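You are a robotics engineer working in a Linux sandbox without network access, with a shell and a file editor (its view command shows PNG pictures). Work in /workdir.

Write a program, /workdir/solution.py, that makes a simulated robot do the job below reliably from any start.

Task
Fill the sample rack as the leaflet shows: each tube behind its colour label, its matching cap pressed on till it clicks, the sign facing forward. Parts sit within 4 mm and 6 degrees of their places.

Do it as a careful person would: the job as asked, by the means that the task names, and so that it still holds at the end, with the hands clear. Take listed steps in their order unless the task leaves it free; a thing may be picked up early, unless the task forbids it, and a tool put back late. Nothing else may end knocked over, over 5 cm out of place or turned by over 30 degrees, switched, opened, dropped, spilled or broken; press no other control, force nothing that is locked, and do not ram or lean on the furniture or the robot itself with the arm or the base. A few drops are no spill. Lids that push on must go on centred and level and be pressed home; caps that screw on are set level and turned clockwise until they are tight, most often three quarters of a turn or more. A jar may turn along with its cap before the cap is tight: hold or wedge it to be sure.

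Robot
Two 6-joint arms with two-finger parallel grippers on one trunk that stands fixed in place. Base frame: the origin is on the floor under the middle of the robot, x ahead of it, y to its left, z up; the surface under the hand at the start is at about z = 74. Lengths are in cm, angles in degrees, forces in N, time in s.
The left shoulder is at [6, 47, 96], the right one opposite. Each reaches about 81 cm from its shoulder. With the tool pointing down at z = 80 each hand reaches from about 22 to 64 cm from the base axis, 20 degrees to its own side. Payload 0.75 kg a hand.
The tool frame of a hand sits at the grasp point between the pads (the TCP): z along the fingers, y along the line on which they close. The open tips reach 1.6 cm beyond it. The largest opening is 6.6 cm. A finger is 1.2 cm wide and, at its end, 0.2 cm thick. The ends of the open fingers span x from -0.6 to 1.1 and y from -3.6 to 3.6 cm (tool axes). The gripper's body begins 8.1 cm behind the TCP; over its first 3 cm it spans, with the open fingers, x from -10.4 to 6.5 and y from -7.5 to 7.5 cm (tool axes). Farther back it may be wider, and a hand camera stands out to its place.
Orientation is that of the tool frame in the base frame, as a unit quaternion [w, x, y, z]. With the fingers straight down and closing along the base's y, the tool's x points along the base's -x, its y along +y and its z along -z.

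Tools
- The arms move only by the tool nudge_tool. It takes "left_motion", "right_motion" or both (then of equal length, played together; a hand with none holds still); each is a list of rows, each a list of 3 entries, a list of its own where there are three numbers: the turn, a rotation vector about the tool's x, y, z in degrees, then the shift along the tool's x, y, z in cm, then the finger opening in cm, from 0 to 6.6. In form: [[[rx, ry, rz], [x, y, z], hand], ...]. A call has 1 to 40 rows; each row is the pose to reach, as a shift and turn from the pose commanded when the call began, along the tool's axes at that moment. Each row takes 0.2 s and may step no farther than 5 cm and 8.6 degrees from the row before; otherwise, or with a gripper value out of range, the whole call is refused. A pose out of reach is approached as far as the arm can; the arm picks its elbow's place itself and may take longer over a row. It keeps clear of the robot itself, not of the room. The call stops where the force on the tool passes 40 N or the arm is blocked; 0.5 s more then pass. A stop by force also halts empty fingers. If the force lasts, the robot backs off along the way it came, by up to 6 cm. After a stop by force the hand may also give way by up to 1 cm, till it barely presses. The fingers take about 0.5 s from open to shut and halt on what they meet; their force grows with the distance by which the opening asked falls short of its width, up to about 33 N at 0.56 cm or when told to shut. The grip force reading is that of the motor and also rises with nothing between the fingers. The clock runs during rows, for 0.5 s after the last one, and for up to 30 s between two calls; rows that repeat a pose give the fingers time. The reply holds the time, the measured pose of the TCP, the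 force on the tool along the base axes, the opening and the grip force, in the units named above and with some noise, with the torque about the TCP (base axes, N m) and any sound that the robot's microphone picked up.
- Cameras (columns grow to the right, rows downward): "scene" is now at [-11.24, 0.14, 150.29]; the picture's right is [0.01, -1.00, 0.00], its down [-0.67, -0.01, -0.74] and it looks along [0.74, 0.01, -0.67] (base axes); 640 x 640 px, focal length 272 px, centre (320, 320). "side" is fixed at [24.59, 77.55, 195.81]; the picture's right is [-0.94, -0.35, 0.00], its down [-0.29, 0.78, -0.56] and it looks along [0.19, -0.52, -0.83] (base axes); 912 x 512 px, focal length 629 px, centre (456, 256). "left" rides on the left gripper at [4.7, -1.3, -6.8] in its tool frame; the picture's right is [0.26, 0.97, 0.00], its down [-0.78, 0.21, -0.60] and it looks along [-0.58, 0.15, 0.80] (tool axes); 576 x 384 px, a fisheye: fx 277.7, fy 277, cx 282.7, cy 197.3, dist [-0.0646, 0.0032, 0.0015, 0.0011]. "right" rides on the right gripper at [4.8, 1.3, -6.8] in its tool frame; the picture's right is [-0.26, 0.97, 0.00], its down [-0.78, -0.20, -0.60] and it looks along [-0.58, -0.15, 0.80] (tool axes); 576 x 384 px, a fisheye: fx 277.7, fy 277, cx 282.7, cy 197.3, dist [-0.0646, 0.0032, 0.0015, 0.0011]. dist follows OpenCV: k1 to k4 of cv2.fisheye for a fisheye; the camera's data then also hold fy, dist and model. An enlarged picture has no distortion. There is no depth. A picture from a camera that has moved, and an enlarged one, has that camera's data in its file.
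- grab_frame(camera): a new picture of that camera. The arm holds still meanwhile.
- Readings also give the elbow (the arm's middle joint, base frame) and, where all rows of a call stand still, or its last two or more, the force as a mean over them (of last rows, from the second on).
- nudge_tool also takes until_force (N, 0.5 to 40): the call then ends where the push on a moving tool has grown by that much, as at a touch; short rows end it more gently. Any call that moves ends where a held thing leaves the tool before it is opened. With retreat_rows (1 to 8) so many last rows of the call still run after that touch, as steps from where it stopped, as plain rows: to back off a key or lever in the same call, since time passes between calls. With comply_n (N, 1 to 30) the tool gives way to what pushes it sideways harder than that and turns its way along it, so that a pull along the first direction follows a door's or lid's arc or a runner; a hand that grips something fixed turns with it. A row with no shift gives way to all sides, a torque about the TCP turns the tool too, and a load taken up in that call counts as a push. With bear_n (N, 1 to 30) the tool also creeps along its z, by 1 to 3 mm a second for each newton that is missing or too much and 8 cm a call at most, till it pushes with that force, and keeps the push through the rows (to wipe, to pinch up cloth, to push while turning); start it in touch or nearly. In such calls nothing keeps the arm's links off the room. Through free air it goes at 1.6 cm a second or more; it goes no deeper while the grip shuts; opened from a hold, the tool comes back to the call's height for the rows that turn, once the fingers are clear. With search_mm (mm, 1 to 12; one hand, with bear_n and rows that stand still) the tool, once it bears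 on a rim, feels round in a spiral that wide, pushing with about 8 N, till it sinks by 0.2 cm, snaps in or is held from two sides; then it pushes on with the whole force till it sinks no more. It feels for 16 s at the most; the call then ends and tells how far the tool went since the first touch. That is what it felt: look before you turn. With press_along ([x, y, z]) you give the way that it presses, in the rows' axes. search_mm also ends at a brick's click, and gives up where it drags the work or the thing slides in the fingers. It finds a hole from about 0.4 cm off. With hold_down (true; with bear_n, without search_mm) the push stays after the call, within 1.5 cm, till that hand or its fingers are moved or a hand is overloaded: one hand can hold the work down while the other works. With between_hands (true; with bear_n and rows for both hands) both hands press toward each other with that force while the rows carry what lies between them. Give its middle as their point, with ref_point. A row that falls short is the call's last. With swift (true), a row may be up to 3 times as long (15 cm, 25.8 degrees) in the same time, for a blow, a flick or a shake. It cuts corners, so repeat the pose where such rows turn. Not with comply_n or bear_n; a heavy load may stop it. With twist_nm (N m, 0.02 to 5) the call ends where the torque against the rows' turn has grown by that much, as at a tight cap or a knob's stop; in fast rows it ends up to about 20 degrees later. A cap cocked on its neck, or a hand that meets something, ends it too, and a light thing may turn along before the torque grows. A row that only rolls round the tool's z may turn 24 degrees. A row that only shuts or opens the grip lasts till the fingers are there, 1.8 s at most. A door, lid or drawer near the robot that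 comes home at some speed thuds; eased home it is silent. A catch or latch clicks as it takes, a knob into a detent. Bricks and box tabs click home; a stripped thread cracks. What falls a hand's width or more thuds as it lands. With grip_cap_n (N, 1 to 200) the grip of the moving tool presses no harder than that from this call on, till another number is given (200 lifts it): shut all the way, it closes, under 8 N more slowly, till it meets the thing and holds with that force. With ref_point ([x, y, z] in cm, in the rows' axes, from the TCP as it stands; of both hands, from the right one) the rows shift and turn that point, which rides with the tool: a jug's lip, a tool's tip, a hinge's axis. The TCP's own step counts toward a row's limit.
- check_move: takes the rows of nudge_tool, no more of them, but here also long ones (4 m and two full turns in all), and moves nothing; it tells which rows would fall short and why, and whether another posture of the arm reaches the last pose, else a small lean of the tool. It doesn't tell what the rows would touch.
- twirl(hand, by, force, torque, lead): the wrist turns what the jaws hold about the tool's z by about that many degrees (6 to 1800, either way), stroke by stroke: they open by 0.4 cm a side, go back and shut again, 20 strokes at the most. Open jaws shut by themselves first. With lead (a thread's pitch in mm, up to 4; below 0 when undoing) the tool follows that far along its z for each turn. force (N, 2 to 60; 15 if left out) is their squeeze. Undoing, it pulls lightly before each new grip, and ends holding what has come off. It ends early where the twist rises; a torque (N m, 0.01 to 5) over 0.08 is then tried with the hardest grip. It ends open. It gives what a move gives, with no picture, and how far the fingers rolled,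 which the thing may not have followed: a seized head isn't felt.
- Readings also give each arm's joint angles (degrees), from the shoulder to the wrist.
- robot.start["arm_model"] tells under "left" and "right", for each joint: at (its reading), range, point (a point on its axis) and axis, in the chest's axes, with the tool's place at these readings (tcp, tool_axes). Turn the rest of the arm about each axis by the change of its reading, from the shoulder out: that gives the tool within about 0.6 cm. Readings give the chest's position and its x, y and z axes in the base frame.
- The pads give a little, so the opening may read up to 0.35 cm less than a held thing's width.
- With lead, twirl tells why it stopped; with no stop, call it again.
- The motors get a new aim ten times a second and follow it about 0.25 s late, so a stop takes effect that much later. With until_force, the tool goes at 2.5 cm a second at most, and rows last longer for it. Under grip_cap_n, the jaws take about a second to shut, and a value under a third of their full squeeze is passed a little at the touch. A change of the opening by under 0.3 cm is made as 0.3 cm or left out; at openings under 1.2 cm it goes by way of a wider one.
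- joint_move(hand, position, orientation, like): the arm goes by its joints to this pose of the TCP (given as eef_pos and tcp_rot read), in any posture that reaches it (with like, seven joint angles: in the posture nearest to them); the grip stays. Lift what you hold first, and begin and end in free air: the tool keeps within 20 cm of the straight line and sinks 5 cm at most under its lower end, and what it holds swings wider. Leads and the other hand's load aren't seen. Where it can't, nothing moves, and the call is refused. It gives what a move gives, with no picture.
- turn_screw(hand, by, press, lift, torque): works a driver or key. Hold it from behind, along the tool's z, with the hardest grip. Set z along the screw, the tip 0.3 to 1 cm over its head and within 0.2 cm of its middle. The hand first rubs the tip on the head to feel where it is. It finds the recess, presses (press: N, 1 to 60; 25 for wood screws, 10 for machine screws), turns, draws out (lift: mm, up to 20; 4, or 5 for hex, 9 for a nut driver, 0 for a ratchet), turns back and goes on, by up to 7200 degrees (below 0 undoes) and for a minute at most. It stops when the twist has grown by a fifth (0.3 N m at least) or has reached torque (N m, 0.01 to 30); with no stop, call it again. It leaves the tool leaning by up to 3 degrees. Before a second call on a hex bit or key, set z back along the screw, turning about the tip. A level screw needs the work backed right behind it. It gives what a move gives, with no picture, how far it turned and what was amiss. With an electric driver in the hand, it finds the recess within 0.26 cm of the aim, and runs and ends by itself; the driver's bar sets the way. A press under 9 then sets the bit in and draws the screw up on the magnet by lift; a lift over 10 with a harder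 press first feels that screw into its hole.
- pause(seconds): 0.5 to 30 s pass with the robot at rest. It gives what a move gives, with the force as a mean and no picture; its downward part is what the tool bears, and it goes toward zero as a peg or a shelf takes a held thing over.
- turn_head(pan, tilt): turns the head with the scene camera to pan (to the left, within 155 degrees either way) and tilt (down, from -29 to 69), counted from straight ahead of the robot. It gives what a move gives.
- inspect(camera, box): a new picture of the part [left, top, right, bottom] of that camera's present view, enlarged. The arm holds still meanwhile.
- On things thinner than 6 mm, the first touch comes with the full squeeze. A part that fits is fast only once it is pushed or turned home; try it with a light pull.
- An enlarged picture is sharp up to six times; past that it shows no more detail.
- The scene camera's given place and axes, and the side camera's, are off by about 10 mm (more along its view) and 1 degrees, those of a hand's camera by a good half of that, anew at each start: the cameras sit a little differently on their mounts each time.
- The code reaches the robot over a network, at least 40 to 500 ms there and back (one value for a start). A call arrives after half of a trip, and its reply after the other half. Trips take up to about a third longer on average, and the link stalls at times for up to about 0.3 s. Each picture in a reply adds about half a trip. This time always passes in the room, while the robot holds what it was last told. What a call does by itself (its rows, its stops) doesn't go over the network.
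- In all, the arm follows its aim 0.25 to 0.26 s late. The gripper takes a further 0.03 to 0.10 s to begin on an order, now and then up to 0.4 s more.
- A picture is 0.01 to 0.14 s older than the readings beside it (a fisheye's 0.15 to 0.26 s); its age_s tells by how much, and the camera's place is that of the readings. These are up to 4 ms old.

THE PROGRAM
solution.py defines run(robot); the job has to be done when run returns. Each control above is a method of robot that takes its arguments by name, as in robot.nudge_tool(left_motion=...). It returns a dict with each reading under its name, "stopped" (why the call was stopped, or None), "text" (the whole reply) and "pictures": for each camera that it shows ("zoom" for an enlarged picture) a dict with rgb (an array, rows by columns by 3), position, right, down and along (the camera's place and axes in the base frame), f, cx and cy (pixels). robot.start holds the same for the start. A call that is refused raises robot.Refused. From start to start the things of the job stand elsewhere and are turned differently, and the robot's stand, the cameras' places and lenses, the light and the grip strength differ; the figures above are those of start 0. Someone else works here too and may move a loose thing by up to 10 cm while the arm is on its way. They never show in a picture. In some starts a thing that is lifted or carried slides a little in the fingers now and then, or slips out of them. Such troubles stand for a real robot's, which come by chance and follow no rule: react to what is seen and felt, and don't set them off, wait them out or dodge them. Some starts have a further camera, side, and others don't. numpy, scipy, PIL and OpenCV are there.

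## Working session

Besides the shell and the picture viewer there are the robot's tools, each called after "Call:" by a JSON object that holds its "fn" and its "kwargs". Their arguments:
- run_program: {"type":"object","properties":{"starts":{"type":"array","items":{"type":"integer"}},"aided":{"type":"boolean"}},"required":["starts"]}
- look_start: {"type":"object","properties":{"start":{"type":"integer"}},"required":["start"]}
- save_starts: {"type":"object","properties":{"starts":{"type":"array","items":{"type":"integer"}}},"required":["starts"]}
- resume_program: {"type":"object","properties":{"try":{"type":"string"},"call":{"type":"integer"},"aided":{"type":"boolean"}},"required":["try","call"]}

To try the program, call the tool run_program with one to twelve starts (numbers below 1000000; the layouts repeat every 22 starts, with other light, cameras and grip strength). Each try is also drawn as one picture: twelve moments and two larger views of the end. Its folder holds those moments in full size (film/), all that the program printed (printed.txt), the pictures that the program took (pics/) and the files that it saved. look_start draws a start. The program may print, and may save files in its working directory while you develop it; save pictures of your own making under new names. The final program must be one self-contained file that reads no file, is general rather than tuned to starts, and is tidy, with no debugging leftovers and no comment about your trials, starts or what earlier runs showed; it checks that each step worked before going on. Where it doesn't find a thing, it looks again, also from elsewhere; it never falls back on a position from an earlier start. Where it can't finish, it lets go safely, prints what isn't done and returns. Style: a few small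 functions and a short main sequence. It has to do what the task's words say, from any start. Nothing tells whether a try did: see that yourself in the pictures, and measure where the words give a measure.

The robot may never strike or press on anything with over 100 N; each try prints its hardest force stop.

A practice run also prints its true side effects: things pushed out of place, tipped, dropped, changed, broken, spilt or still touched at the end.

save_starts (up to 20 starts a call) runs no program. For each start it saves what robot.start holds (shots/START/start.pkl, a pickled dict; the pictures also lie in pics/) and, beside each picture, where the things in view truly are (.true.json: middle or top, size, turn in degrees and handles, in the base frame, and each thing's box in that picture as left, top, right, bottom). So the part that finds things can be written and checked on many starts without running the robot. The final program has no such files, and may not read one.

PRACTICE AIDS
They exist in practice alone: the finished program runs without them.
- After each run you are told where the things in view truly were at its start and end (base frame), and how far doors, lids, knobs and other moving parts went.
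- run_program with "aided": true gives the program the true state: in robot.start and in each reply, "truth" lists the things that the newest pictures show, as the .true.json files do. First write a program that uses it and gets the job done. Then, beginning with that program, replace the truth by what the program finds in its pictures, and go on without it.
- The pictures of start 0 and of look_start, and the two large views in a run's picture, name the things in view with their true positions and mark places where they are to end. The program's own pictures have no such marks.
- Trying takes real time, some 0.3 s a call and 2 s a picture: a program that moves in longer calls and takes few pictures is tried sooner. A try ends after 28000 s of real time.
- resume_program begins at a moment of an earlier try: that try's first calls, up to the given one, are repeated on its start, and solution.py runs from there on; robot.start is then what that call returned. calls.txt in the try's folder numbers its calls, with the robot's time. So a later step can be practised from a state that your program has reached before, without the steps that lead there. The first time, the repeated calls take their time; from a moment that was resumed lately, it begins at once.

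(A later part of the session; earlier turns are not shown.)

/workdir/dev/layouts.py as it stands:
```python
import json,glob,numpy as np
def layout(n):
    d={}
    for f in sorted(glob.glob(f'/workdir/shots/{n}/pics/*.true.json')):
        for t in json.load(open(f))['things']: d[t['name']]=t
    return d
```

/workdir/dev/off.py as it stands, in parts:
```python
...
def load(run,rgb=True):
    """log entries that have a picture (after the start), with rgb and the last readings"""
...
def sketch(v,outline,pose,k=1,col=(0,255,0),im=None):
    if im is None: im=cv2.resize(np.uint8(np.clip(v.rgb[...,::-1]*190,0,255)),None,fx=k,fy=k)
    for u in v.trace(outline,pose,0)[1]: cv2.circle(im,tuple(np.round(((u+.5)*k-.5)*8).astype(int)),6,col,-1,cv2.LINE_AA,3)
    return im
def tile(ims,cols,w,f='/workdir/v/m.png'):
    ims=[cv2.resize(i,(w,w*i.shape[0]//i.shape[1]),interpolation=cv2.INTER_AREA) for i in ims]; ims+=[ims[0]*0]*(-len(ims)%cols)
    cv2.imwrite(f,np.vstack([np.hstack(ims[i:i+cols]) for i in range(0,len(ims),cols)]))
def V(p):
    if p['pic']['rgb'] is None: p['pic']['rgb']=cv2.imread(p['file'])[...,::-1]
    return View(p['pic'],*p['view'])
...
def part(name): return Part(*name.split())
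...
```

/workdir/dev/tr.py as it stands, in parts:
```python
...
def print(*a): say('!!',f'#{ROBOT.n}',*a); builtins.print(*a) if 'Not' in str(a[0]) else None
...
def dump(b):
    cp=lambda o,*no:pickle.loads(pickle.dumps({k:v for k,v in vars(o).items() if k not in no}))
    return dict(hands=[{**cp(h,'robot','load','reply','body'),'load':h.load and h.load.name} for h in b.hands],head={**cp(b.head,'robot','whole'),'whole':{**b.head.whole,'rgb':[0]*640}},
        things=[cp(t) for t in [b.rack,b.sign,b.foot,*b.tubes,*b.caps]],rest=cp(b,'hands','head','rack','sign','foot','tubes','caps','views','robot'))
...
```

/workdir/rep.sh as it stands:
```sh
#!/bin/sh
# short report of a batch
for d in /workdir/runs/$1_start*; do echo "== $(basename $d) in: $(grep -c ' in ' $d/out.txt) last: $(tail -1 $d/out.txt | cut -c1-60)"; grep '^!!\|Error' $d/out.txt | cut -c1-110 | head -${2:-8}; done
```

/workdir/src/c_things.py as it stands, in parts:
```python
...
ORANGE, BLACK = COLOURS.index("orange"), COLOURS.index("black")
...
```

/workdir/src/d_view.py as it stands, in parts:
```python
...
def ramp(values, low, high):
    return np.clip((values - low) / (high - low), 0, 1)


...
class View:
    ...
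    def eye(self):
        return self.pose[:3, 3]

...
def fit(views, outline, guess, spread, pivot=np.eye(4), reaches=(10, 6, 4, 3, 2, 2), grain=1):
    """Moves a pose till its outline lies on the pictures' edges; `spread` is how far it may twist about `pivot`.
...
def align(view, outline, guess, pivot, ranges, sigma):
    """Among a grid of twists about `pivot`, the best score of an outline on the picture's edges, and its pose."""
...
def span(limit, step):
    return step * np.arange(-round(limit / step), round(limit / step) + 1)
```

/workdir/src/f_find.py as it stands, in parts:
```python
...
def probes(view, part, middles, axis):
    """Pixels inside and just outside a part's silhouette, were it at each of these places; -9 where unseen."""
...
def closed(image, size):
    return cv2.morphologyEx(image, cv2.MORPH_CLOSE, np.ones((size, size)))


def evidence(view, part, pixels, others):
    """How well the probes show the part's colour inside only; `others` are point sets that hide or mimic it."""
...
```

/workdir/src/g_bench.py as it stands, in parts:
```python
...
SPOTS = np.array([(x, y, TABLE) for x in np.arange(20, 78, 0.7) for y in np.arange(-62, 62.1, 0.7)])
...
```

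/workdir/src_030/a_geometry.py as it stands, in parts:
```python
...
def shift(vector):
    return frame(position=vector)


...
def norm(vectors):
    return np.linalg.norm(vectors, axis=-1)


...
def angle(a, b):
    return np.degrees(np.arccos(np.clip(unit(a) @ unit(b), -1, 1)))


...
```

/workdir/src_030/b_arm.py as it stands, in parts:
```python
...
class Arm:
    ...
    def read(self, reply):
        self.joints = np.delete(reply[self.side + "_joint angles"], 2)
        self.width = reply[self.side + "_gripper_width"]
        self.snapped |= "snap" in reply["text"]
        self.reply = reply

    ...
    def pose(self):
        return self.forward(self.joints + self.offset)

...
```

Call:
{"fn": "run_program", "kwargs": {"starts": [27,34,36,37,42,44,45,46,47,48,49,50], "aided": true}}

```text
start 27: the program ran to its end; ended at 1065 s after 722 calls; force stops 0; side effects: none; picture: runs/036_start27/film.png
truly, at the start (base frame, cm): sample rack middle [61.9, -10.8, 79.9], turned -101.0 degrees; black button tube middle [58.2, 34.7, 78.8], turned -61.0 degrees; red button tube middle [64.0, -34.2, 78.8], turned -90.0 degrees; blue button tube middle [52.4, 18.9, 78.8], turned -94.0 degrees; yellow button tube middle [62.4, -44.9, 78.8], turned -54.0 degrees; green button tube middle [57.3, 27.6, 78.8], turned -112.0 degrees; pink button tube middle [61.6, -54.8, 78.8], turned -108.0 degrees; orange button tube middle [46.4, 5.8, 78.8], turned -98.0 degrees; purple button tube middle [54.1, -37.0, 78.8], turned -56.0 degrees; header sign middle [64.0, 15.3, 79.2], turned -51.0 degrees; black tube cap middle [48.4, -37.1, 75.0], turned 105.0 degrees; red tube cap middle [37.5, 23.5, 75.0], turned -23.0 degrees; blue tube cap middle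 [36.1, -48.4, 75.0], turned 153.0 degrees; yellow tube cap middle [32.6, 1.2, 75.0], turned -59.0 degrees; green tube cap middle [47.2, -25.5, 75.0], turned 71.0 degrees; pink tube cap middle [47.4, 20.4, 75.0], turned -97.0 degrees
truly, at the end (base frame, cm): sample rack middle [35.5, -2.8, 79.9], turned -86.0 degrees; black button tube middle [30.3, 8.2, 79.8], turned -54.0 degrees; red button tube middle [30.7, 1.8, 79.8], turned -72.0 degrees; blue button tube middle [31.2, -4.7, 79.8], turned -72.0 degrees; yellow button tube middle [31.5, -11.1, 79.8], turned -21.0 degrees; green button tube middle [36.9, 5.4, 83.0], turned -41.0 degrees; pink button tube middle [37.3, -1.1, 83.0], turned -72.0 degrees; orange button tube middle [37.8, -7.6, 83.0], turned -162.0 degrees; purple button tube middle [38.2, -14.1, 83.0], turned -45.0 degrees; header sign middle [41.8, -2.3, 88.7], turned -86.0 degrees; black tube cap middle [30.3, 8.2, 84.4], turned -176.0 degrees; red tube cap middle [30.7, 1.8, 84.4], turned 25.0 degrees; blue tube cap middle [31.2, -4.7, 84.4], turned 163.0 degrees; yellow tube cap middle [31.5, -11.1, 84.4], turned 32.0 degrees; green tube cap middle [36.9, 5.4, 87.6], turned 112.0 degrees; pink tube cap middle [37.3, -1.1, 87.6], turned -125.0 degrees

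start 34: the program ran to its end; ended at 1246 s after 828 calls; force stops 0; side effects: none; picture: runs/036_start34/film.png
truly, at the start (base frame, cm): sample rack middle [58.6, -10.9, 79.9], turned -90.0 degrees; black button tube middle [40.2, 22.6, 78.8], turned -100.0 degrees; red button tube middle [43.1, -24.6, 78.8], turned -67.0 degrees; blue button tube middle [62.1, 12.1, 78.8], turned -111.0 degrees; yellow button tube middle [61.0, -41.5, 78.8], turned -122.0 degrees; green button tube middle [59.8, 20.3, 78.8], turned -96.0 degrees; pink button tube middle [54.1, -52.7, 78.8], turned -63.0 degrees; orange button tube middle [53.4, 9.8, 78.8], turned -111.0 degrees; purple button tube middle [64.3, -32.0, 78.8], turned -56.0 degrees; header sign middle [72.8, 17.9, 79.2], turned -129.0 degrees; black tube cap middle [32.8, -25.1, 75.0], turned 143.0 degrees; red tube cap middle [51.6, 26.5, 75.0], turned -4.0 degrees; blue tube cap middle [33.9, -38.3, 75.0], turned 146.0 degrees; yellow tube cap middle [47.2, 4.5, 75.0], turned -56.0 degrees; green tube cap middle [40.6, -30.2, 75.0], turned 57.0 degrees; pink tube cap middle [38.9, 8.5, 75.0], turned -179.0 degrees
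truly, at the end (base frame, cm): sample rack middle [35.7, -1.9, 79.9], turned -91.0 degrees; black button tube middle [31.3, 9.6, 79.8], turned -72.0 degrees; red button tube middle [31.2, 3.1, 79.8], turned -13.0 degrees; blue button tube middle [31.2, -3.4, 79.8], turned -80.0 degrees; yellow button tube middle [31.0, -9.9, 79.8], turned -102.0 degrees; green button tube middle [37.7, 6.3, 83.0], turned -78.0 degrees; pink button tube middle [37.5, -0.3, 83.0], turned -34.0 degrees; orange button tube middle [37.4, -6.7, 83.0], turned -125.0 degrees; purple button tube middle [37.5, -13.3, 83.0], turned -57.0 degrees; header sign middle [41.9, -2.0, 88.7], turned -91.0 degrees; black tube cap middle [31.3, 9.6, 84.4], turned 83.0 degrees; red tube cap middle [31.2, 3.1, 84.4], turned -25.0 degrees; blue tube cap middle [31.2, -3.4, 84.4], turned -125.0 degrees; yellow tube cap middle [31.0, -9.9, 84.4], turned 104.0 degrees; green tube cap middle [37.7, 6.3, 87.6], turned 17.0 degrees; pink tube cap middle [37.5, -0.3, 87.6], turned 164.0 degrees

start 36: the program ran to its end; ended at 1166 s after 767 calls; force stops 0; side effects: none; picture: runs/036_start36/film.png
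truly, at the start (base frame, cm): sample rack middle [56.5, -0.7, 79.9], turned -100.0 degrees; black button tube middle [58.0, 44.9, 78.8], turned -177.0 degrees; red button tube middle [63.5, -24.3, 78.8], turned -66.0 degrees; blue button tube middle [53.7, 27.9, 78.8], turned -55.0 degrees; yellow button tube middle [58.2, -31.6, 78.8], turned -67.0 degrees; green button tube middle [52.5, 34.2, 78.8], turned -79.0 degrees; pink button tube middle [58.1, -40.6, 78.8], turned -115.0 degrees; orange button tube middle [42.8, 12.5, 78.8], turned -70.0 degrees; purple button tube middle [41.1, -13.3, 78.8], turned -119.0 degrees; header sign middle [63.6, 32.8, 79.2], turned -65.0 degrees; black tube cap middle [55.4, -25.2, 75.0], turned 118.0 degrees; red tube cap middle [36.2, 28.8, 75.0], turned 15.0 degrees; blue tube cap middle [34.8, -40.1, 75.0], turned -155.0 degrees; yellow tube cap middle [42.2, 20.6, 75.0], turned -88.0 degrees; green tube cap middle [47.8, -20.9, 75.0], turned 66.0 degrees; pink tube cap middle [46.7, 30.3, 75.0], turned -63.0 degrees
truly, at the end (base frame, cm): sample rack middle [34.8, -1.0, 79.9], turned -93.0 degrees; black button tube middle [30.9, 10.6, 79.8], turned -152.0 degrees; red button tube middle [30.6, 4.1, 79.8], turned -62.0 degrees; blue button tube middle [30.3, -2.4, 79.8], turned -38.0 degrees; yellow button tube middle [29.9, -8.8, 79.8], turned -62.0 degrees; green button tube middle [37.2, 7.0, 83.0], turned -63.0 degrees; pink button tube middle [36.8, 0.4, 83.0], turned -104.0 degrees; orange button tube middle [36.5, -6.0, 83.0], turned -78.0 degrees; purple button tube middle [36.2, -12.5, 83.0], turned -128.0 degrees; header sign middle [41.1, -1.2, 88.7], turned -93.0 degrees; black tube cap middle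 [30.9, 10.6, 84.4], turned 116.0 degrees; red tube cap middle [30.6, 4.1, 84.4], turned 35.0 degrees; blue tube cap middle [30.3, -2.4, 84.4], turned -165.0 degrees; yellow tube cap middle [29.9, -8.8, 84.4], turned -60.0 degrees; green tube cap middle [37.2, 7.0, 87.6], turned 39.0 degrees; pink tube cap middle [36.8, 0.4, 87.6], turned -94.0 degrees

start 37: the program ran to its end; ended at 1384 s after 856 calls; force stops 0; side effects: none; picture: runs/036_start37/film.png
truly, at the start (base frame, cm): sample rack middle [58.9, 8.9, 79.9], turned -93.0 degrees; black button tube middle [39.2, 44.2, 78.8], turned -23.0 degrees; red button tube middle [56.9, -9.7, 78.8], turned -82.0 degrees; blue button tube middle [57.8, 38.0, 78.8], turned -92.0 degrees; yellow button tube middle [63.1, -23.8, 78.8], turned -114.0 degrees; green button tube middle [51.6, 40.1, 78.8], turned -116.0 degrees; pink button tube middle [57.5, -22.8, 78.8], turned 14.0 degrees; orange button tube middle [59.5, 28.8, 78.8], turned -53.0 degrees; purple button tube middle [51.4, -11.7, 78.8], turned -54.0 degrees; header sign middle [70.5, 40.6, 79.2], turned -82.0 degrees; black tube cap middle [36.7, -16.5, 75.0], turned 118.0 degrees; red tube cap middle [52.0, 46.1, 75.0], turned 17.0 degrees; blue tube cap middle [42.7, -33.9, 75.0], turned 159.0 degrees; yellow tube cap middle [42.9, 29.2, 75.0], turned -87.0 degrees; green tube cap middle [32.2, 1.8, 75.0], turned 97.0 degrees; pink tube cap middle [41.7, 37.1, 75.0], turned -132.0 degrees
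truly, at the end (base frame, cm): sample rack middle [35.4, -1.2, 79.9], turned -92.0 degrees; black button tube middle [31.3, 10.3, 79.8], turned -54.0 degrees; red button tube middle [31.0, 3.8, 79.8], turned -104.0 degrees; blue button tube middle [30.9, -2.7, 79.8], turned -93.0 degrees; yellow button tube middle [30.6, -9.1, 79.8], turned -103.0 degrees; green button tube middle [37.6, 6.9, 83.0], turned -115.0 degrees; pink button tube middle [37.3, 0.3, 83.0], turned 26.0 degrees; orange button tube middle [37.1, -6.2, 83.0], turned -58.0 degrees; purple button tube middle [37.0, -12.6, 83.0], turned -133.0 degrees; header sign middle [41.6, -1.3, 88.7], turned -92.0 degrees; black tube cap middle [31.3, 10.3, 84.4], turned 146.0 degrees; red tube cap middle [31.0, 3.8, 84.4], turned -24.0 degrees; blue tube cap middle [30.9, -2.7, 84.4], turned -160.0 degrees; yellow tube cap middle [30.6, -9.1, 84.4], turned -176.0 degrees; green tube cap middle [37.6, 6.9, 87.6], turned 6.0 degrees; pink tube cap middle [37.3, 0.3, 87.6], turned 108.0 degrees

start 42: the program ran to its end; ended at 1303 s after 892 calls; force stops 0; side effects: none; picture: runs/036_start42/film.png
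truly, at the start (base frame, cm): sample rack middle [56.1, 3.0, 79.9], turned 5.0 degrees; black button tube middle [56.5, 43.9, 78.8], turned -61.0 degrees; red button tube middle [60.2, -16.8, 78.8], turned -83.0 degrees; blue button tube middle [39.6, 21.4, 78.8], turned -134.0 degrees; yellow button tube middle [59.2, -27.3, 78.8], turned -120.0 degrees; green button tube middle [51.1, 33.6, 78.8], turned 44.0 degrees; pink button tube middle [56.1, -33.8, 78.8], turned -91.0 degrees; orange button tube middle [46.9, 15.1, 78.8], turned -107.0 degrees; purple button tube middle [51.9, -17.6, 78.8], turned 116.0 degrees; header sign middle [61.2, 26.1, 79.2], turned -75.0 degrees; black tube cap middle [34.9, -16.2, 75.0], turned 84.0 degrees; red tube cap middle [51.3, 25.7, 75.0], turned 0.0 degrees; blue tube cap middle [34.9, -40.6, 75.0], turned 168.0 degrees; yellow tube cap middle [36.3, 11.1, 75.0], turned -125.0 degrees; green tube cap middle [41.9, -22.9, 75.0], turned 104.0 degrees; pink tube cap middle [39.0, 28.4, 75.0], turned -64.0 degrees
truly, at the end (base frame, cm): sample rack middle [35.0, -2.1, 79.9], turned -93.0 degrees; black button tube middle [31.1, 9.5, 79.8], turned -70.0 degrees; red button tube middle [30.9, 3.0, 79.8], turned -94.0 degrees; blue button tube middle [30.5, -3.4, 79.8], turned -104.0 degrees; yellow button tube middle [30.1, -9.9, 79.8], turned -122.0 degrees; green button tube middle [37.5, 5.9, 83.0], turned 54.0 degrees; pink button tube middle [36.9, -0.5, 83.0], turned -83.0 degrees; orange button tube middle [36.6, -7.1, 83.0], turned -59.0 degrees; purple button tube middle [36.3, -13.5, 83.0], turned 115.0 degrees; header sign middle [41.3, -2.3, 88.7], turned -93.0 degrees; black tube cap middle [31.1, 9.5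, 84.4], turned 14.0 degrees; red tube cap middle [30.9, 3.0, 84.4], turned 19.0 degrees; blue tube cap middle [30.5, -3.4, 84.4], turned 159.0 degrees; yellow tube cap middle [30.1, -9.9, 84.4], turned -175.0 degrees; green tube cap middle [37.5, 5.9, 87.6], turned 115.0 degrees; pink tube cap middle [36.9, -0.5, 87.6], turned -34.0 degrees

start 44: the program ran to its end; ended at 1545 s after 882 calls; force stops 0; side effects: none; picture: runs/036_start44/film.png
truly, at the start (base frame, cm): sample rack middle [62.7, 12.1, 79.9], turned -89.0 degrees; black button tube middle [54.6, 50.3, 78.8], turned -45.0 degrees; red button tube middle [58.9, -15.2, 78.8], turned -67.0 degrees; blue button tube middle [43.3, 25.5, 78.8], turned -112.0 degrees; yellow button tube middle [61.2, -24.4, 78.8], turned -121.0 degrees; green button tube middle [61.0, 32.2, 78.8], turned -62.0 degrees; pink button tube middle [50.3, -30.8, 78.8], turned -87.0 degrees; orange button tube middle [50.6, 18.1, 78.8], turned -106.0 degrees; purple button tube middle [51.7, -20.2, 78.8], turned -67.0 degrees; header sign middle [69.6, 41.2, 79.2], turned -59.0 degrees; black tube cap middle [33.7, -10.8, 75.0], turned 140.0 degrees; red tube cap middle [53.0, 39.3, 75.0], turned -5.0 degrees; blue tube cap middle [54.1, -36.6, 75.0], turned -163.0 degrees; yellow tube cap middle [49.8, 28.9, 75.0], turned -116.0 degrees; green tube cap middle [44.4, -10.3, 75.0], turned -124.0 degrees; pink tube cap middle [37.5, 32.1, 75.0], turned -45.0 degrees
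truly, at the end (base frame, cm): sample rack middle [36.0, -1.9, 79.9], turned -94.0 degrees; black button tube middle [32.2, 9.8, 79.8], turned -74.0 degrees; red button tube middle [31.8, 3.2, 79.8], turned -67.0 degrees; blue button tube middle [31.4, -3.2, 79.8], turned -82.0 degrees; yellow button tube middle [31.1, -9.7, 79.8], turned -120.0 degrees; green button tube middle [38.5, 6.1, 83.0], turned -50.0 degrees; pink button tube middle [38.0, -0.5, 83.0], turned -105.0 degrees; orange button tube middle [37.6, -6.9, 83.0], turned -131.0 degrees; purple button tube middle [37.2, -13.4, 83.0], turned -101.0 degrees; header sign middle [42.3, -2.3, 88.7], turned -94.0 degrees; black tube cap middle [32.2, 9.8, 84.4], turned 70.0 degrees; red tube cap middle [31.8, 3.2, 84.4], turned 20.0 degrees; blue tube cap middle [31.4, -3.2, 84.4], turned -142.0 degrees; yellow tube cap middle [31.1, -9.7, 84.4], turned -166.0 degrees; green tube cap middle [38.5, 6.1, 87.6], turned 104.0 degrees; pink tube cap middle [38.0, -0.5, 87.6], turned -16.0 degrees

start 45: the program ran to its end; ended at 1350 s after 835 calls; force stops 0; side effects: none; picture: runs/036_start45/film.png
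truly, at the start (base frame, cm): sample rack middle [62.4, 6.0, 79.9], turned 6.0 degrees; black button tube middle [58.9, 35.0, 78.8], turned -91.0 degrees; red button tube middle [53.6, -18.2, 78.8], turned 66.0 degrees; blue button tube middle [51.4, 26.6, 78.8], turned -124.0 degrees; yellow button tube middle [63.4, -24.8, 78.8], turned -62.0 degrees; green button tube middle [61.0, 28.4, 78.8], turned -84.0 degrees; pink button tube middle [59.6, -39.1, 78.8], turned -111.0 degrees; orange button tube middle [52.9, 21.0, 78.8], turned -63.0 degrees; purple button tube middle [52.2, -31.5, 78.8], turned -112.0 degrees; header sign middle [68.5, 32.2, 79.2], turned -79.0 degrees; black tube cap middle [35.9, -23.9, 75.0], turned 125.0 degrees; red tube cap middle [51.3, 33.6, 75.0], turned -42.0 degrees; blue tube cap middle [37.6, -40.9, 75.0], turned 122.0 degrees; yellow tube cap middle [34.5, 12.2, 75.0], turned -77.0 degrees; green tube cap middle [32.8, -10.3, 75.0], turned 106.0 degrees; pink tube cap middle [43.6, 23.8, 75.0], turned -61.0 degrees
truly, at the end (base frame, cm): sample rack middle [34.9, -0.8, 79.9], turned -93.0 degrees; black button tube middle [30.9, 10.8, 79.8], turned -88.0 degrees; red button tube middle [30.7, 4.3, 79.8], turned 53.0 degrees; blue button tube middle [30.3, -2.1, 79.8], turned -106.0 degrees; yellow button tube middle [30.0, -8.7, 79.8], turned -60.0 degrees; green button tube middle [37.2, 7.3, 83.0], turned -55.0 degrees; pink button tube middle [36.8, 0.8, 83.0], turned -87.0 degrees; orange button tube middle [36.5, -5.8, 83.0], turned 8.0 degrees; purple button tube middle [36.2, -12.2, 83.0], turned -120.0 degrees; header sign middle [41.2, -1.1, 88.7], turned -93.0 degrees; black tube cap middle [30.9, 10.8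, 84.4], turned 85.0 degrees; red tube cap middle [30.7, 4.3, 84.4], turned -22.0 degrees; blue tube cap middle [30.3, -2.1, 84.4], turned 111.0 degrees; yellow tube cap middle [30.0, -8.7, 84.4], turned -166.0 degrees; green tube cap middle [37.2, 7.3, 87.6], turned 6.0 degrees; pink tube cap middle [36.8, 0.8, 87.6], turned -119.0 degrees

start 46: the program ran to its end; ended at 1407 s after 889 calls; force stops 0; side effects: none; picture: runs/036_start46/film.png
truly, at the start (base frame, cm): sample rack middle [58.0, 10.1, 79.9], turned -95.0 degrees; black button tube middle [52.2, 49.6, 78.8], turned -55.0 degrees; red button tube middle [41.4, -2.2, 78.8], turned -120.0 degrees; blue button tube middle [52.1, 38.1, 78.8], turned -64.0 degrees; yellow button tube middle [63.0, -13.3, 78.8], turned -127.0 degrees; green button tube middle [51.8, 44.1, 78.8], turned -81.0 degrees; pink button tube middle [58.8, -35.9, 78.8], turned -54.0 degrees; orange button tube middle [51.9, 32.5, 78.8], turned -82.0 degrees; purple button tube middle [54.5, -9.3, 78.8], turned -103.0 degrees; header sign middle [63.1, 41.5, 79.2], turned -60.0 degrees; black tube cap middle [52.7, -16.6, 75.0], turned 122.0 degrees; red tube cap middle [39.1, 44.8, 75.0], turned -167.0 degrees; blue tube cap middle [40.0, -34.3, 75.0], turned -139.0 degrees; yellow tube cap middle [35.2, 21.1, 75.0], turned -66.0 degrees; green tube cap middle [45.4, -9.7, 75.0], turned 57.0 degrees; pink tube cap middle [44.6, 25.0, 75.0], turned -43.0 degrees
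truly, at the end (base frame, cm): sample rack middle [35.6, -1.2, 79.9], turned -90.0 degrees; black button tube middle [31.1, 10.2, 79.8], turned -78.0 degrees; red button tube middle [31.1, 3.7, 79.8], turned 180.0 degrees; blue button tube middle [31.2, -2.7, 79.8], turned -57.0 degrees; yellow button tube middle [31.1, -9.3, 79.8], turned -139.0 degrees; green button tube middle [37.6, 7.0, 83.0], turned -152.0 degrees; pink button tube middle [37.5, 0.4, 83.0], turned -27.0 degrees; orange button tube middle [37.5, -6.1, 83.0], turned -131.0 degrees; purple button tube middle [37.5, -12.6, 83.0], turned -96.0 degrees; header sign middle [41.9, -1.3, 88.7], turned -90.0 degrees; black tube cap middle [31.1, 10.2, 84.4], turned 83.0 degrees; red tube cap middle [31.1, 3.7, 84.4], turned -165.0 degrees; blue tube cap middle [31.2, -2.7, 84.4], turned 169.0 degrees; yellow tube cap middle [31.1, -9.3, 84.4], turned -56.0 degrees; green tube cap middle [37.6, 7.0, 87.6], turned -86.0 degrees; pink tube cap middle [37.5, 0.4, 87.6], turned -43.0 degrees

start 47: the program ran to its end; ended at 1091 s after 701 calls; force stops 0; side effects: none; picture: runs/036_start47/film.png
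truly, at the start (base frame, cm): sample rack middle [61.9, -9.2, 79.9], turned -99.0 degrees; black button tube middle [56.8, 30.2, 78.8], turned 147.0 degrees; red button tube middle [46.6, -24.4, 78.8], turned -110.0 degrees; blue button tube middle [61.3, 20.0, 78.8], turned -88.0 degrees; yellow button tube middle [54.5, -31.4, 78.8], turned -88.0 degrees; green button tube middle [53.4, 23.6, 78.8], turned -55.0 degrees; pink button tube middle [52.6, -47.3, 78.8], turned -88.0 degrees; orange button tube middle [62.1, 11.6, 78.8], turned -85.0 degrees; purple button tube middle [63.6, -39.0, 78.8], turned -94.0 degrees; header sign middle [72.8, 18.2, 79.2], turned -76.0 degrees; black tube cap middle [51.6, -40.4, 75.0], turned 111.0 degrees; red tube cap middle [35.4, 12.9, 75.0], turned 21.0 degrees; blue tube cap middle [37.2, -45.8, 75.0], turned -147.0 degrees; yellow tube cap middle [39.2, -0.6, 75.0], turned -73.0 degrees; green tube cap middle [43.9, -32.0, 75.0], turned 60.0 degrees; pink tube cap middle [44.4, 20.4, 75.0], turned -41.0 degrees
truly, at the end (base frame, cm): sample rack middle [35.8, -0.8, 79.9], turned -90.0 degrees; black button tube middle [56.8, 30.2, 78.8], turned 147.0 degrees; red button tube middle [31.2, -30.6, 78.8], turned -140.0 degrees; blue button tube middle [61.3, 20.0, 78.8], turned -88.0 degrees; yellow button tube middle [54.5, -31.4, 78.8], turned -88.0 degrees; green button tube middle [37.7, 7.3, 83.0], turned -80.0 degrees; pink button tube middle [37.7, 0.8, 83.0], turned -36.0 degrees; orange button tube middle [37.6, -5.7, 83.0], turned -51.0 degrees; purple button tube middle [37.7, -12.2, 83.0], turned -71.0 degrees; header sign middle [72.8, 18.2, 79.2], turned -76.0 degrees; black tube cap middle [51.6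, -40.4, 75.0], turned 111.0 degrees; red tube cap middle [36.0, 50.8, 75.0], turned 82.0 degrees; blue tube cap middle [37.2, -45.8, 75.0], turned -147.0 degrees; yellow tube cap middle [44.3, 39.7, 75.0], turned 27.0 degrees; green tube cap middle [37.7, 7.3, 87.6], turned 39.0 degrees; pink tube cap middle [37.7, 0.8, 87.6], turned -11.0 degrees
Not done: black tube, red tube, blue tube, yellow tube, black cap, red cap, blue cap, yellow cap, sign

start 48: the program ran to its end; ended at 1373 s after 899 calls; force stops 1, the hardest at 44 N; side effects: none; picture: runs/036_start48/film.png
truly, at the start (base frame, cm): sample rack middle [62.2, 14.3, 79.9], turned 2.0 degrees; black button tube middle [60.5, 42.1, 78.8], turned -57.0 degrees; red button tube middle [63.4, -14.9, 78.8], turned -90.0 degrees; blue button tube middle [43.3, 23.7, 78.8], turned -71.0 degrees; yellow button tube middle [59.3, -28.9, 78.8], turned 52.0 degrees; green button tube middle [59.8, 36.7, 78.8], turned -110.0 degrees; pink button tube middle [58.5, -17.9, 78.8], turned -97.0 degrees; orange button tube middle [41.2, 17.0, 78.8], turned -67.0 degrees; purple button tube middle [42.4, -4.9, 78.8], turned -125.0 degrees; header sign middle [73.4, 34.5, 79.2], turned -122.0 degrees; black tube cap middle [58.0, -12.5, 75.0], turned 75.0 degrees; red tube cap middle [39.2, 30.1, 75.0], turned -3.0 degrees; blue tube cap middle [34.8, -20.2, 75.0], turned 54.0 degrees; yellow tube cap middle [48.9, 26.1, 75.0], turned -120.0 degrees; green tube cap middle [32.1, -0.9, 75.0], turned 60.0 degrees; pink tube cap middle [50.7, 34.7, 75.0], turned -88.0 degrees
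truly, at the end (base frame, cm): sample rack middle [36.9, -1.9, 79.9], turned -88.0 degrees; black button tube middle [32.1, 9.3, 79.8], turned -68.0 degrees; red button tube middle [32.3, 2.8, 79.8], turned -100.0 degrees; blue button tube middle [32.5, -3.7, 79.8], turned -41.0 degrees; yellow button tube middle [32.6, -10.2, 79.8], turned 58.0 degrees; green button tube middle [38.5, 6.3, 83.0], turned -167.0 degrees; pink button tube middle [38.7, -0.2, 83.0], turned -99.0 degrees; orange button tube middle [38.9, -6.7, 83.0], turned -173.0 degrees; purple button tube middle [39.2, -13.3, 83.0], turned -143.0 degrees; header sign middle [43.3, -1.7, 88.7], turned -88.0 degrees; black tube cap middle [32.1, 9.3, 84.4], turned -97.0 degrees; red tube cap middle [32.3, 2.8, 84.4], turned 27.0 degrees; blue tube cap middle [32.5, -3.7, 84.4], turned 44.0 degrees; yellow tube cap middle [32.6, -10.2, 84.4], turned 168.0 degrees; green tube cap middle [38.5, 6.3, 87.6], turned 90.0 degrees; pink tube cap middle [38.7, -0.2, 87.6], turned -89.0 degrees

start 49: the program ran to its end; ended at 1121 s after 775 calls; force stops 0; side effects: none; picture: runs/036_start49/film.png
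truly, at the start (base frame, cm): sample rack middle [61.9, -10.8, 79.9], turned -101.0 degrees; black button tube middle [58.2, 34.7, 78.8], turned -61.0 degrees; red button tube middle [64.0, -34.2, 78.8], turned -90.0 degrees; blue button tube middle [52.4, 18.9, 78.8], turned -94.0 degrees; yellow button tube middle [62.4, -44.9, 78.8], turned -54.0 degrees; green button tube middle [57.3, 27.6, 78.8], turned -112.0 degrees; pink button tube middle [61.7, -54.8, 78.8], turned -108.0 degrees; orange button tube middle [46.4, 5.8, 78.8], turned -98.0 degrees; purple button tube middle [54.1, -37.0, 78.8], turned -56.0 degrees; header sign middle [64.0, 15.3, 79.2], turned -51.0 degrees; black tube cap middle [48.4, -37.1, 75.0], turned 105.0 degrees; red tube cap middle [37.5, 23.5, 75.0], turned -23.0 degrees; blue tube cap middle [36.1, -48.4, 75.0], turned 153.0 degrees; yellow tube cap middle [32.6, 1.2, 75.0], turned -59.0 degrees; green tube cap middle [47.2, -25.5, 75.0], turned 71.0 degrees; pink tube cap middle [47.4, 20.5, 75.0], turned -97.0 degrees
truly, at the end (base frame, cm): sample rack middle [35.8, -1.9, 79.9], turned -89.0 degrees; black button tube middle [31.2, 9.5, 79.8], turned -58.0 degrees; red button tube middle [31.3, 2.9, 79.8], turned -77.0 degrees; blue button tube middle [31.3, -3.5, 79.8], turned -78.0 degrees; yellow button tube middle [31.4, -10.0, 79.8], turned -27.0 degrees; green button tube middle [37.6, 6.4, 83.0], turned -39.0 degrees; pink button tube middle [37.7, -0.2, 83.0], turned -66.0 degrees; orange button tube middle [37.7, -6.7, 83.0], turned -147.0 degrees; purple button tube middle [37.9, -13.2, 83.0], turned -45.0 degrees; header sign middle [42.1, -1.7, 88.7], turned -89.0 degrees; black tube cap middle [31.2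, 9.5, 84.4], turned -177.0 degrees; red tube cap middle [31.3, 2.9, 84.4], turned -22.0 degrees; blue tube cap middle [31.3, -3.5, 84.4], turned -98.0 degrees; yellow tube cap middle [31.4, -10.0, 84.4], turned 1.0 degrees; green tube cap middle [37.6, 6.4, 87.6], turned 102.0 degrees; pink tube cap middle [37.7, -0.2, 87.6], turned -117.0 degrees

start 50: the program ran to its end; ended at 1383 s after 768 calls; force stops 0; side effects: none; picture: runs/036_start50/film.png
truly, at the start (base frame, cm): sample rack middle [61.2, -11.1, 79.9], turned -74.0 degrees; black button tube middle [61.7, 27.5, 78.8], turned -119.0 degrees; red button tube middle [45.9, -20.8, 78.8], turned -110.0 degrees; blue button tube middle [61.5, 19.6, 78.8], turned -45.0 degrees; yellow button tube middle [63.1, -35.3, 78.8], turned -126.0 degrees; green button tube middle [51.2, 17.2, 78.8], turned -75.0 degrees; pink button tube middle [52.5, -43.1, 78.8], turned -96.0 degrees; orange button tube middle [53.0, 12.2, 78.8], turned -89.0 degrees; purple button tube middle [52.5, -31.1, 78.8], turned -127.0 degrees; header sign middle [69.4, 17.9, 79.2], turned -110.0 degrees; black tube cap middle [37.9, -27.6, 75.0], turned 134.0 degrees; red tube cap middle [38.6, 21.5, 75.0], turned -37.0 degrees; blue tube cap middle [36.6, -38.7, 75.0], turned -137.0 degrees; yellow tube cap middle [36.1, 7.1, 75.0], turned -66.0 degrees; green tube cap middle [45.1, -33.6, 75.0], turned 64.0 degrees; pink tube cap middle [53.1, 24.1, 75.0], turned -65.0 degrees
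truly, at the end (base frame, cm): sample rack middle [36.5, -2.5, 79.9], turned -89.0 degrees; black button tube middle [31.8, 8.9, 79.8], turned -101.0 degrees; red button tube middle [31.9, 2.4, 79.8], turned -102.0 degrees; blue button tube middle [32.1, -4.1, 79.8], turned -32.0 degrees; yellow button tube middle [32.1, -10.6, 79.8], turned -100.0 degrees; green button tube middle [38.3, 5.8, 83.0], turned -48.0 degrees; pink button tube middle [38.4, -0.8, 83.0], turned -46.0 degrees; orange button tube middle [38.5, -7.3, 83.0], turned -31.0 degrees; purple button tube middle [38.6, -13.8, 83.0], turned -116.0 degrees; header sign middle [42.8, -2.2, 88.7], turned -89.0 degrees; black tube cap middle [31.8, 8.9, 84.4], turned 94.0 degrees; red tube cap middle [31.9, 2.4, 84.4], turned 1.0 degrees; blue tube cap middle [32.1, -4.1, 84.4], turned 164.0 degrees; yellow tube cap middle [32.1, -10.6, 84.4], turned -143.0 degrees; green tube cap middle [38.3, 5.8, 87.6], turned 155.0 degrees; pink tube cap middle [38.4, -0.8, 87.6], turned -96.0 degrees
```

```bash
cd /workdir && ./rep.sh 036 10; grep -h 'track\|search\|sightings' runs/036_start*/out.txt | awk '{print $2,$3,$4}' | sort | uniq -c | sort -k2 | awk '{printf "%s:%s %s %s; ",$1,$2,$3,$4}'
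```

```text
== 036_start27 in: 17 last: !! #722 The rack is filled.
!! #722 The rack is filled.
== 036_start34 in: 18 last: !! #828 The rack is filled.
!! #828 The rack is filled.
== 036_start36 in: 19 last: !! #767 The rack is filled.
!! #102 the green cap is not where it was
!! #767 The rack is filled.
== 036_start37 in: 17 last: !! #856 The rack is filled.
!! #856 The rack is filled.
== 036_start42 in: 17 last: !! #892 The rack is filled.
!! #892 The rack is filled.
== 036_start44 in: 17 last: !! #882 The rack is filled.
!! #882 The rack is filled.
== 036_start45 in: 17 last: !! #835 The rack is filled.
!! #835 The rack is filled.
== 036_start46 in: 19 last: !! #889 The rack is filled.
!! #889 The rack is filled.
== 036_start47 in: 8 last: !! #701 Not done: black tube, red tube, blue tube, yellow tu
!! #484 the black tube has been moved
!! #498 the black tube has been moved
!! #518 the black tube has been moved
!! #559 could not find the black tube
!! #577 the black tube has been moved
!! #617 could not find the black tube
!! #657 could not find the black tube
!! #697 could not find the black tube
!! #701 Not done: black tube, red tube, blue tube, yellow tube, black cap, red cap, blue cap, yellow cap, sign
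== 036_start48 in: 18 last: !! #899 The rack is filled.
!! #87 the left arm stopped in row 8 (left hand): the force on the tool passed its limit at 44 N (the readings
!! #899 The rack is filled.
== 036_start49 in: 17 last: !! #775 The rack is filled.
!! #775 The rack is filled.
== 036_start50 in: 17 last: !! #768 The rack is filled.
!! #768 The rack is filled.
1:search 0.931640625 ; 1:search 0.9506578947368421 ; 1:search 0.9539473684210527 ; 1:search 0.9623233908948194 ; 1:search 0.9686028257456829 ; 1:search 0.9701726844583988 ; 1:search 0.9733124018838305 ; 1:search 0.978021978021978 ; 1:search 0.9879807692307693 ; 1:search 0.9884868421052632 ; 1:search 0.9917763157894737 ; 2:search 0.9921507064364207 ; 1:search 0.9949579831932773 ; 1:search 0.9950657894736842 ; 1:search 0.9957264957264957 ; 1:search 0.9967105263157895 ; 1:search 0.9968602825745683 ; 1:search 0.9975961538461539 ; 3:search 0.9984301412872841 ; 6:search 1.0 ; 1:sightings 11 14; 1:sightings 13 14; 4:sightings 14 13; 6:sightings 14 14; 1:sightings 6 8; 1:sightings 7 8; 1:sightings 8 7; 9:sightings 8 8; 12:track [0.00] ; 1:track [0.04] ; 1:track [0.05] ; 1:track [0.08] ; 2:track [0.11] ; 2:track [0.15] ; 3:track [0.16] ; 2:track [0.17] ; 2:track [0.18] ; 1:track [0.19] ; 1:track [0.25] ; 4:track [0.78] ; 1:track [0.79] ; 
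```

```bash
cd /workdir && grep -n -B6 -A3 'stopped in row 8' runs/036_start48/out.txt | cut -c1-330 | head -30; python - <<'E'
exec(open('dev/off.py').read())
ims=[]; g=lambda a:cv2.cvtColor(np.uint8(np.clip(a,0,1)*255),cv2.COLOR_GRAY2BGR)
for n in (484,480):
    P=load('036_start47',False)[1]; p=[p for p in P if p['n']<=n and (n==484 or p['camera']=='scene')][-1 if n==484 else -2]; v=V(p); t=np.array(p['truth']['black button tube']['centre']); Q=part('black tube'); Q.pose=shift([*t[:2],74])
    val=v.rgb.max(2); ratio=val/closed(val,45)
    sc=evidence(v,Q,probes(v,Q,SPOTS+Q.height/2*Z,Z),[]); d=norm(SPOTS-Q.pose[:3,3]); print(p['n'],sc[d<2].max(),sc.max(),SPOTS[sc.argmax()])
    ims+=[sketch(v,Q.outline,Q.pose),g(ramp(v.layers[BLACK],.25,.65)),g(ramp(ratio,.6,.35))]
ims=[cv2.resize(i,(480,360)) for i in ims]; tile(ims,3,480)
E
```

```text
8-#64 locate orange tube [40.49 17.45] moved [-0.02 0.09] sup 1.00 vs true [-0.71 0.45]
9-#68 hold l orange tube tilt 14 w 2.55 fit [-0.77 0.05 -0.02] sup 0.94 gain 0.0 true-mine [0.60 -0.70 0.03] tilt 1 vs 0
10-#72 hold l orange tube tilt 14 w 2.54 fit [-0.95 0.02 -0.05] sup 0.98 gain 0.0 true-mine [0.75 0.17 -0.11] tilt 0 vs 0
11-#82 survey 3 rack [61.68 14.73] 2.1 true [62.20 14.30] 2
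12-#84 locate blue tube [42.61 24.10] moved [-0.49 0.00] sup 1.00 vs true [-0.69 0.40]
13-#86 locate blue tube [42.55 24.11] moved [-0.06 0.01] sup 0.68 vs true [-0.75 0.41]
14:!! #87 the left arm stopped in row 8 (left hand): the force on the tool passed its limit at 44 N (the readings are from after the stop); the commanded pose is now the measured one
15-#93 == set_up_rack play [0.32 -0.23 -0.13 0.21] [0.23 0.02 -0.07 0.29]
16-#95 track [0.19]
17-#95 search 0.9879807692307693
484 -0.2308969 0.3 [73.9 38.1 74. ]
479 0.82121307 0.82121307 [57.1 30.4 74. ]
```

View /workdir/v/m.png

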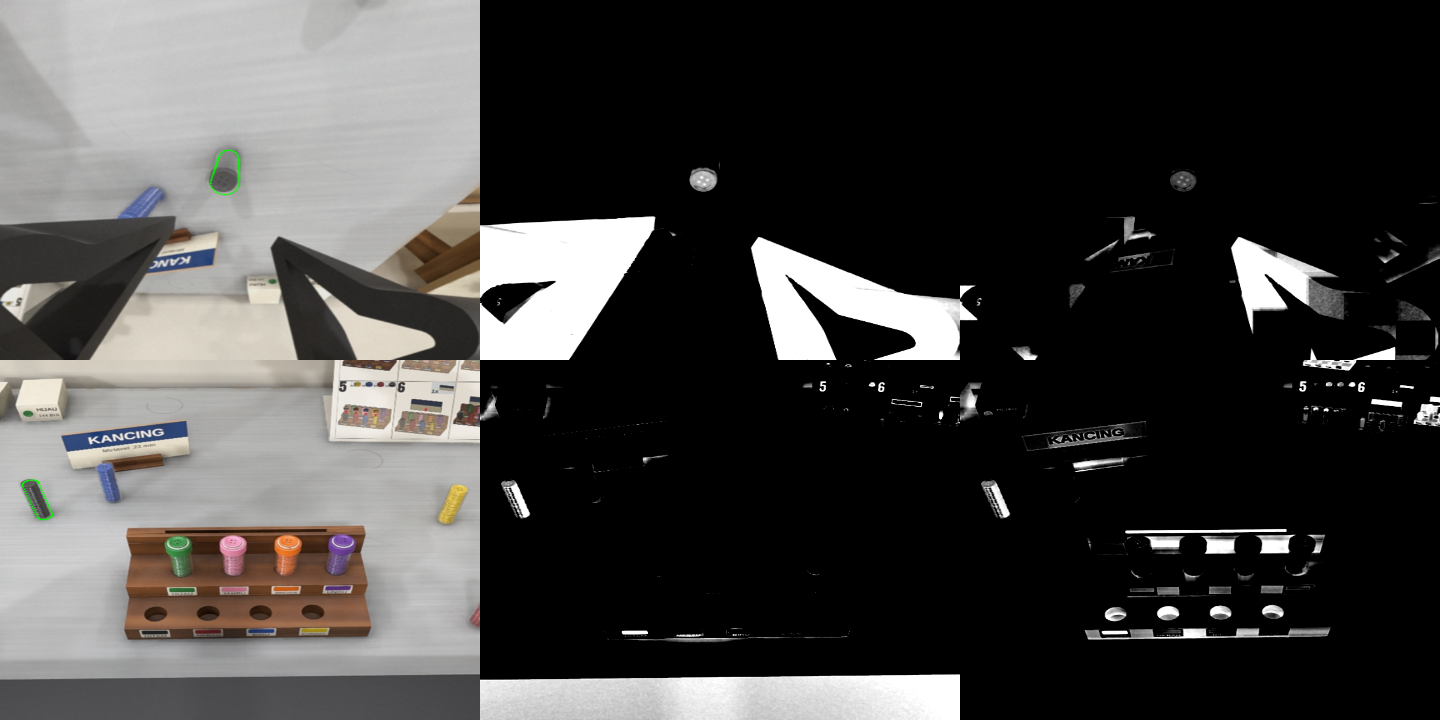

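```bash
cd /workdir && cat > q25.py <<'E'
exec(open('dev/off.py').read())
from multiprocessing import Pool
import re
def loc(v,Q,pose):
    s0,guess=align(v,Q.outline,pose,np.eye(4),[0,0,0,span(1.5,.25),span(1.5,.25),0],3)
    return fit([v],Q.outline,guess,[0,0,0,1,1,0],reaches=(6,4,3,2,2),grain=2)[:2]
def job(r):
    log,P=load(r,False); out=[]; last=None
    for p in P:
        name=None
        if p['note'] and p['note'][0]=='locate':
            if last!=p['note'][1]: name,pose=p['note'][1:3]
            last=p['note'][1]
        else: last=None
        if r.endswith('47') and p['n'] in(484,498): name,pose='black tube',shift([56.8,30.2,74])
        if name:
            v=V(p); Q=part(name); sp=SPOTS[norm(SPOTS-pose[:3,3])<2.5]
            e=evidence(v,Q,probes(v,Q,sp+Q.height/2*Z,Z),[]).max(); a,s=loc(v,Q,pose)
            f=max(loc(v,Q,shift(d)@pose)[1] for d in([4,0,0],[-4,0,0],[0,4,0],[0,-4,0]))
            out.append((name,e,s,f,angle(v.eye-pose[:3,3]-5*Z,Z),r[9:],p['n'],norm((a-pose)[:3,3])))
    return out
R=sum(Pool(2).map(job,sorted(glob.glob('runs/036_start*'))),[]); pickle.dump(R,open('picks.pkl','wb'))
print(len(R))
for key in(1,2,-3):
    print(key); [print('  %s ev %.2f sup %.2f false %.2f view %.0f %s#%d d %.2f'%r) for r in sorted(R,key=lambda r:r[abs(key)]*np.sign(key))[:7]]
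E
timeout 560 python q25.py; python - <<'E'
exec(open('/workdir/dev/off.py').read())
log=pickle.load(open('/workdir/runs/036_start48/log.pkl','rb'))
for e in log:
    if 83<=e['n']<=92 and 'left_eef_pos' in e: print(e['n'],e['call'],e['left_eef_pos'],np.delete(e['left_joint angles'],2),e['left_ft_force'],e['left_gripper_width'],[(t['name'][:6],t['centre'],t.get('tilt')) for t in e['truth'] if t['name'] in('blue button tube','sample rack')])
E
```

```text
241
1
  black tube ev -0.23 sup 0.42 false 0.27 view 17 start47#484 d 0.34
  black tube ev -0.21 sup 0.54 false 0.19 view 20 start47#498 d 0.36
  black tube ev -0.04 sup 0.50 false 0.42 view 18 start42#604 d 0.00
  black tube ev -0.01 sup 0.73 false 0.47 view 19 start34#523 d 0.00
  black tube ev 0.03 sup 0.78 false 0.58 view 22 start46#579 d 0.00
  black tube ev 0.04 sup 0.71 false 0.34 view 22 start50#483 d 0.00
  black tube ev 0.04 sup 0.58 false 0.55 view 19 start37#531 d 0.00
2
  black tube ev -0.23 sup 0.42 false 0.27 view 17 start47#484 d 0.34
  black tube ev 0.22 sup 0.48 false 0.35 view 20 start27#443 d 0.00
  black tube ev -0.04 sup 0.50 false 0.42 view 18 start42#604 d 0.00
  black tube ev -0.21 sup 0.54 false 0.19 view 20 start47#498 d 0.36
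  black tube ev 0.04 sup 0.58 false 0.55 view 19 start37#531 d 0.00
  red tube ev 0.51 sup 0.58 false 0.27 view 19 start44#608 d 0.00
  purple tube ev 0.83 sup 0.59 false 0.50 view 21 start45#392 d 0.00
-3
  orange tube ev 0.86 sup 1.00 false 1.00 view 20 start34#322 d 0.00
  orange tube ev 1.00 sup 1.00 false 1.00 view 27 start36#58 d 0.00
  orange tube ev 0.99 sup 1.00 false 1.00 view 24 start36#269 d 0.00
  green tube ev 0.82 sup 1.00 false 1.00 view 22 start37#270 d 0.00
  blue tube ev 1.00 sup 1.00 false 1.00 view 23 start37#585 d 0.00
  orange tube ev 0.97 sup 1.00 false 1.00 view 23 start44#66 d 0.00
  blue tube ev 0.75 sup 0.92 false 1.00 view 21 start44#88 d 0.00
83 nudge_tool [43.04, 23.59, 90.48] [ 31.8  11.7 107.3   1.4  44.7   0.6] [-7.6, 5.3, 0.1] 5.43 [('sample', [60.6, 14.2, 79.9], 0), ('blue b', [43.3, 23.7, 78.8], 0)]
85 nudge_tool [43.35, 23.73, 86.37] [ 31.6  16.1 110.1   1.2  37.2   0.6] [-4.1, 3.2, 15.1] 5.41 [('sample', [53.6, 14.1, 79.9], 0), ('blue b', [43.3, 23.7, 78.8], 0)]
87 nudge_tool [43.62, 23.92, 86.04] [ 31.2  16.1 111.2   1.4  34.7  -1.2] [-1.9, 3.3, 4.0] 5.42 [('sample', [53.6, 14.1, 79.9], 0), ('blue b', [43.3, 23.7, 78.8], 0)]
88 nudge_tool [43.62, 23.93, 86.04] [ 31.2  16.1 111.2   1.4  34.7  -1.2] [-1.8, 3.2, 2.4] 5.43 [('sample', [53.6, 14.1, 79.9], 0), ('blue b', [43.3, 23.7, 78.8], 0)]
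89 nudge_tool [43.61, 23.93, 86.04] [ 31.2  16.1 111.2   1.4  34.7  -1.2] [-2.5, 2.2, 2.7] 5.43 [('sample', [53.6, 14.1, 79.9], 0), ('blue b', [43.3, 23.7, 78.8], 0)]
90 nudge_tool [43.47, 23.89, 90.32] [ 31.2  11.6 108.1   1.5  42.6  -0.8] [-0.1, -1.1, -7.3] 5.43 [('sample', [53.6, 14.1, 79.9], 0), ('blue b', [43.3, 23.7, 78.8], 0)]
91 joint_move [43.43, 23.93, 90.31] [ 31.2  11.6 108.    1.5  42.8  -0.7] [-2.3, 1.5, -1.9] 5.43 [('sample', [53.6, 14.1, 79.9], 0), ('blue b', [43.3, 23.7, 78.8], 0)]
92 nudge_tool [43.43, 23.92, 90.32] [ 31.2  11.6 108.    1.4  42.9  -0.7] [-1.5, 2.1, -2.1] 5.43 [('sample', [53.6, 14.1, 79.9], 0), ('blue b', [43.3, 23.7, 78.8], 0)]
```

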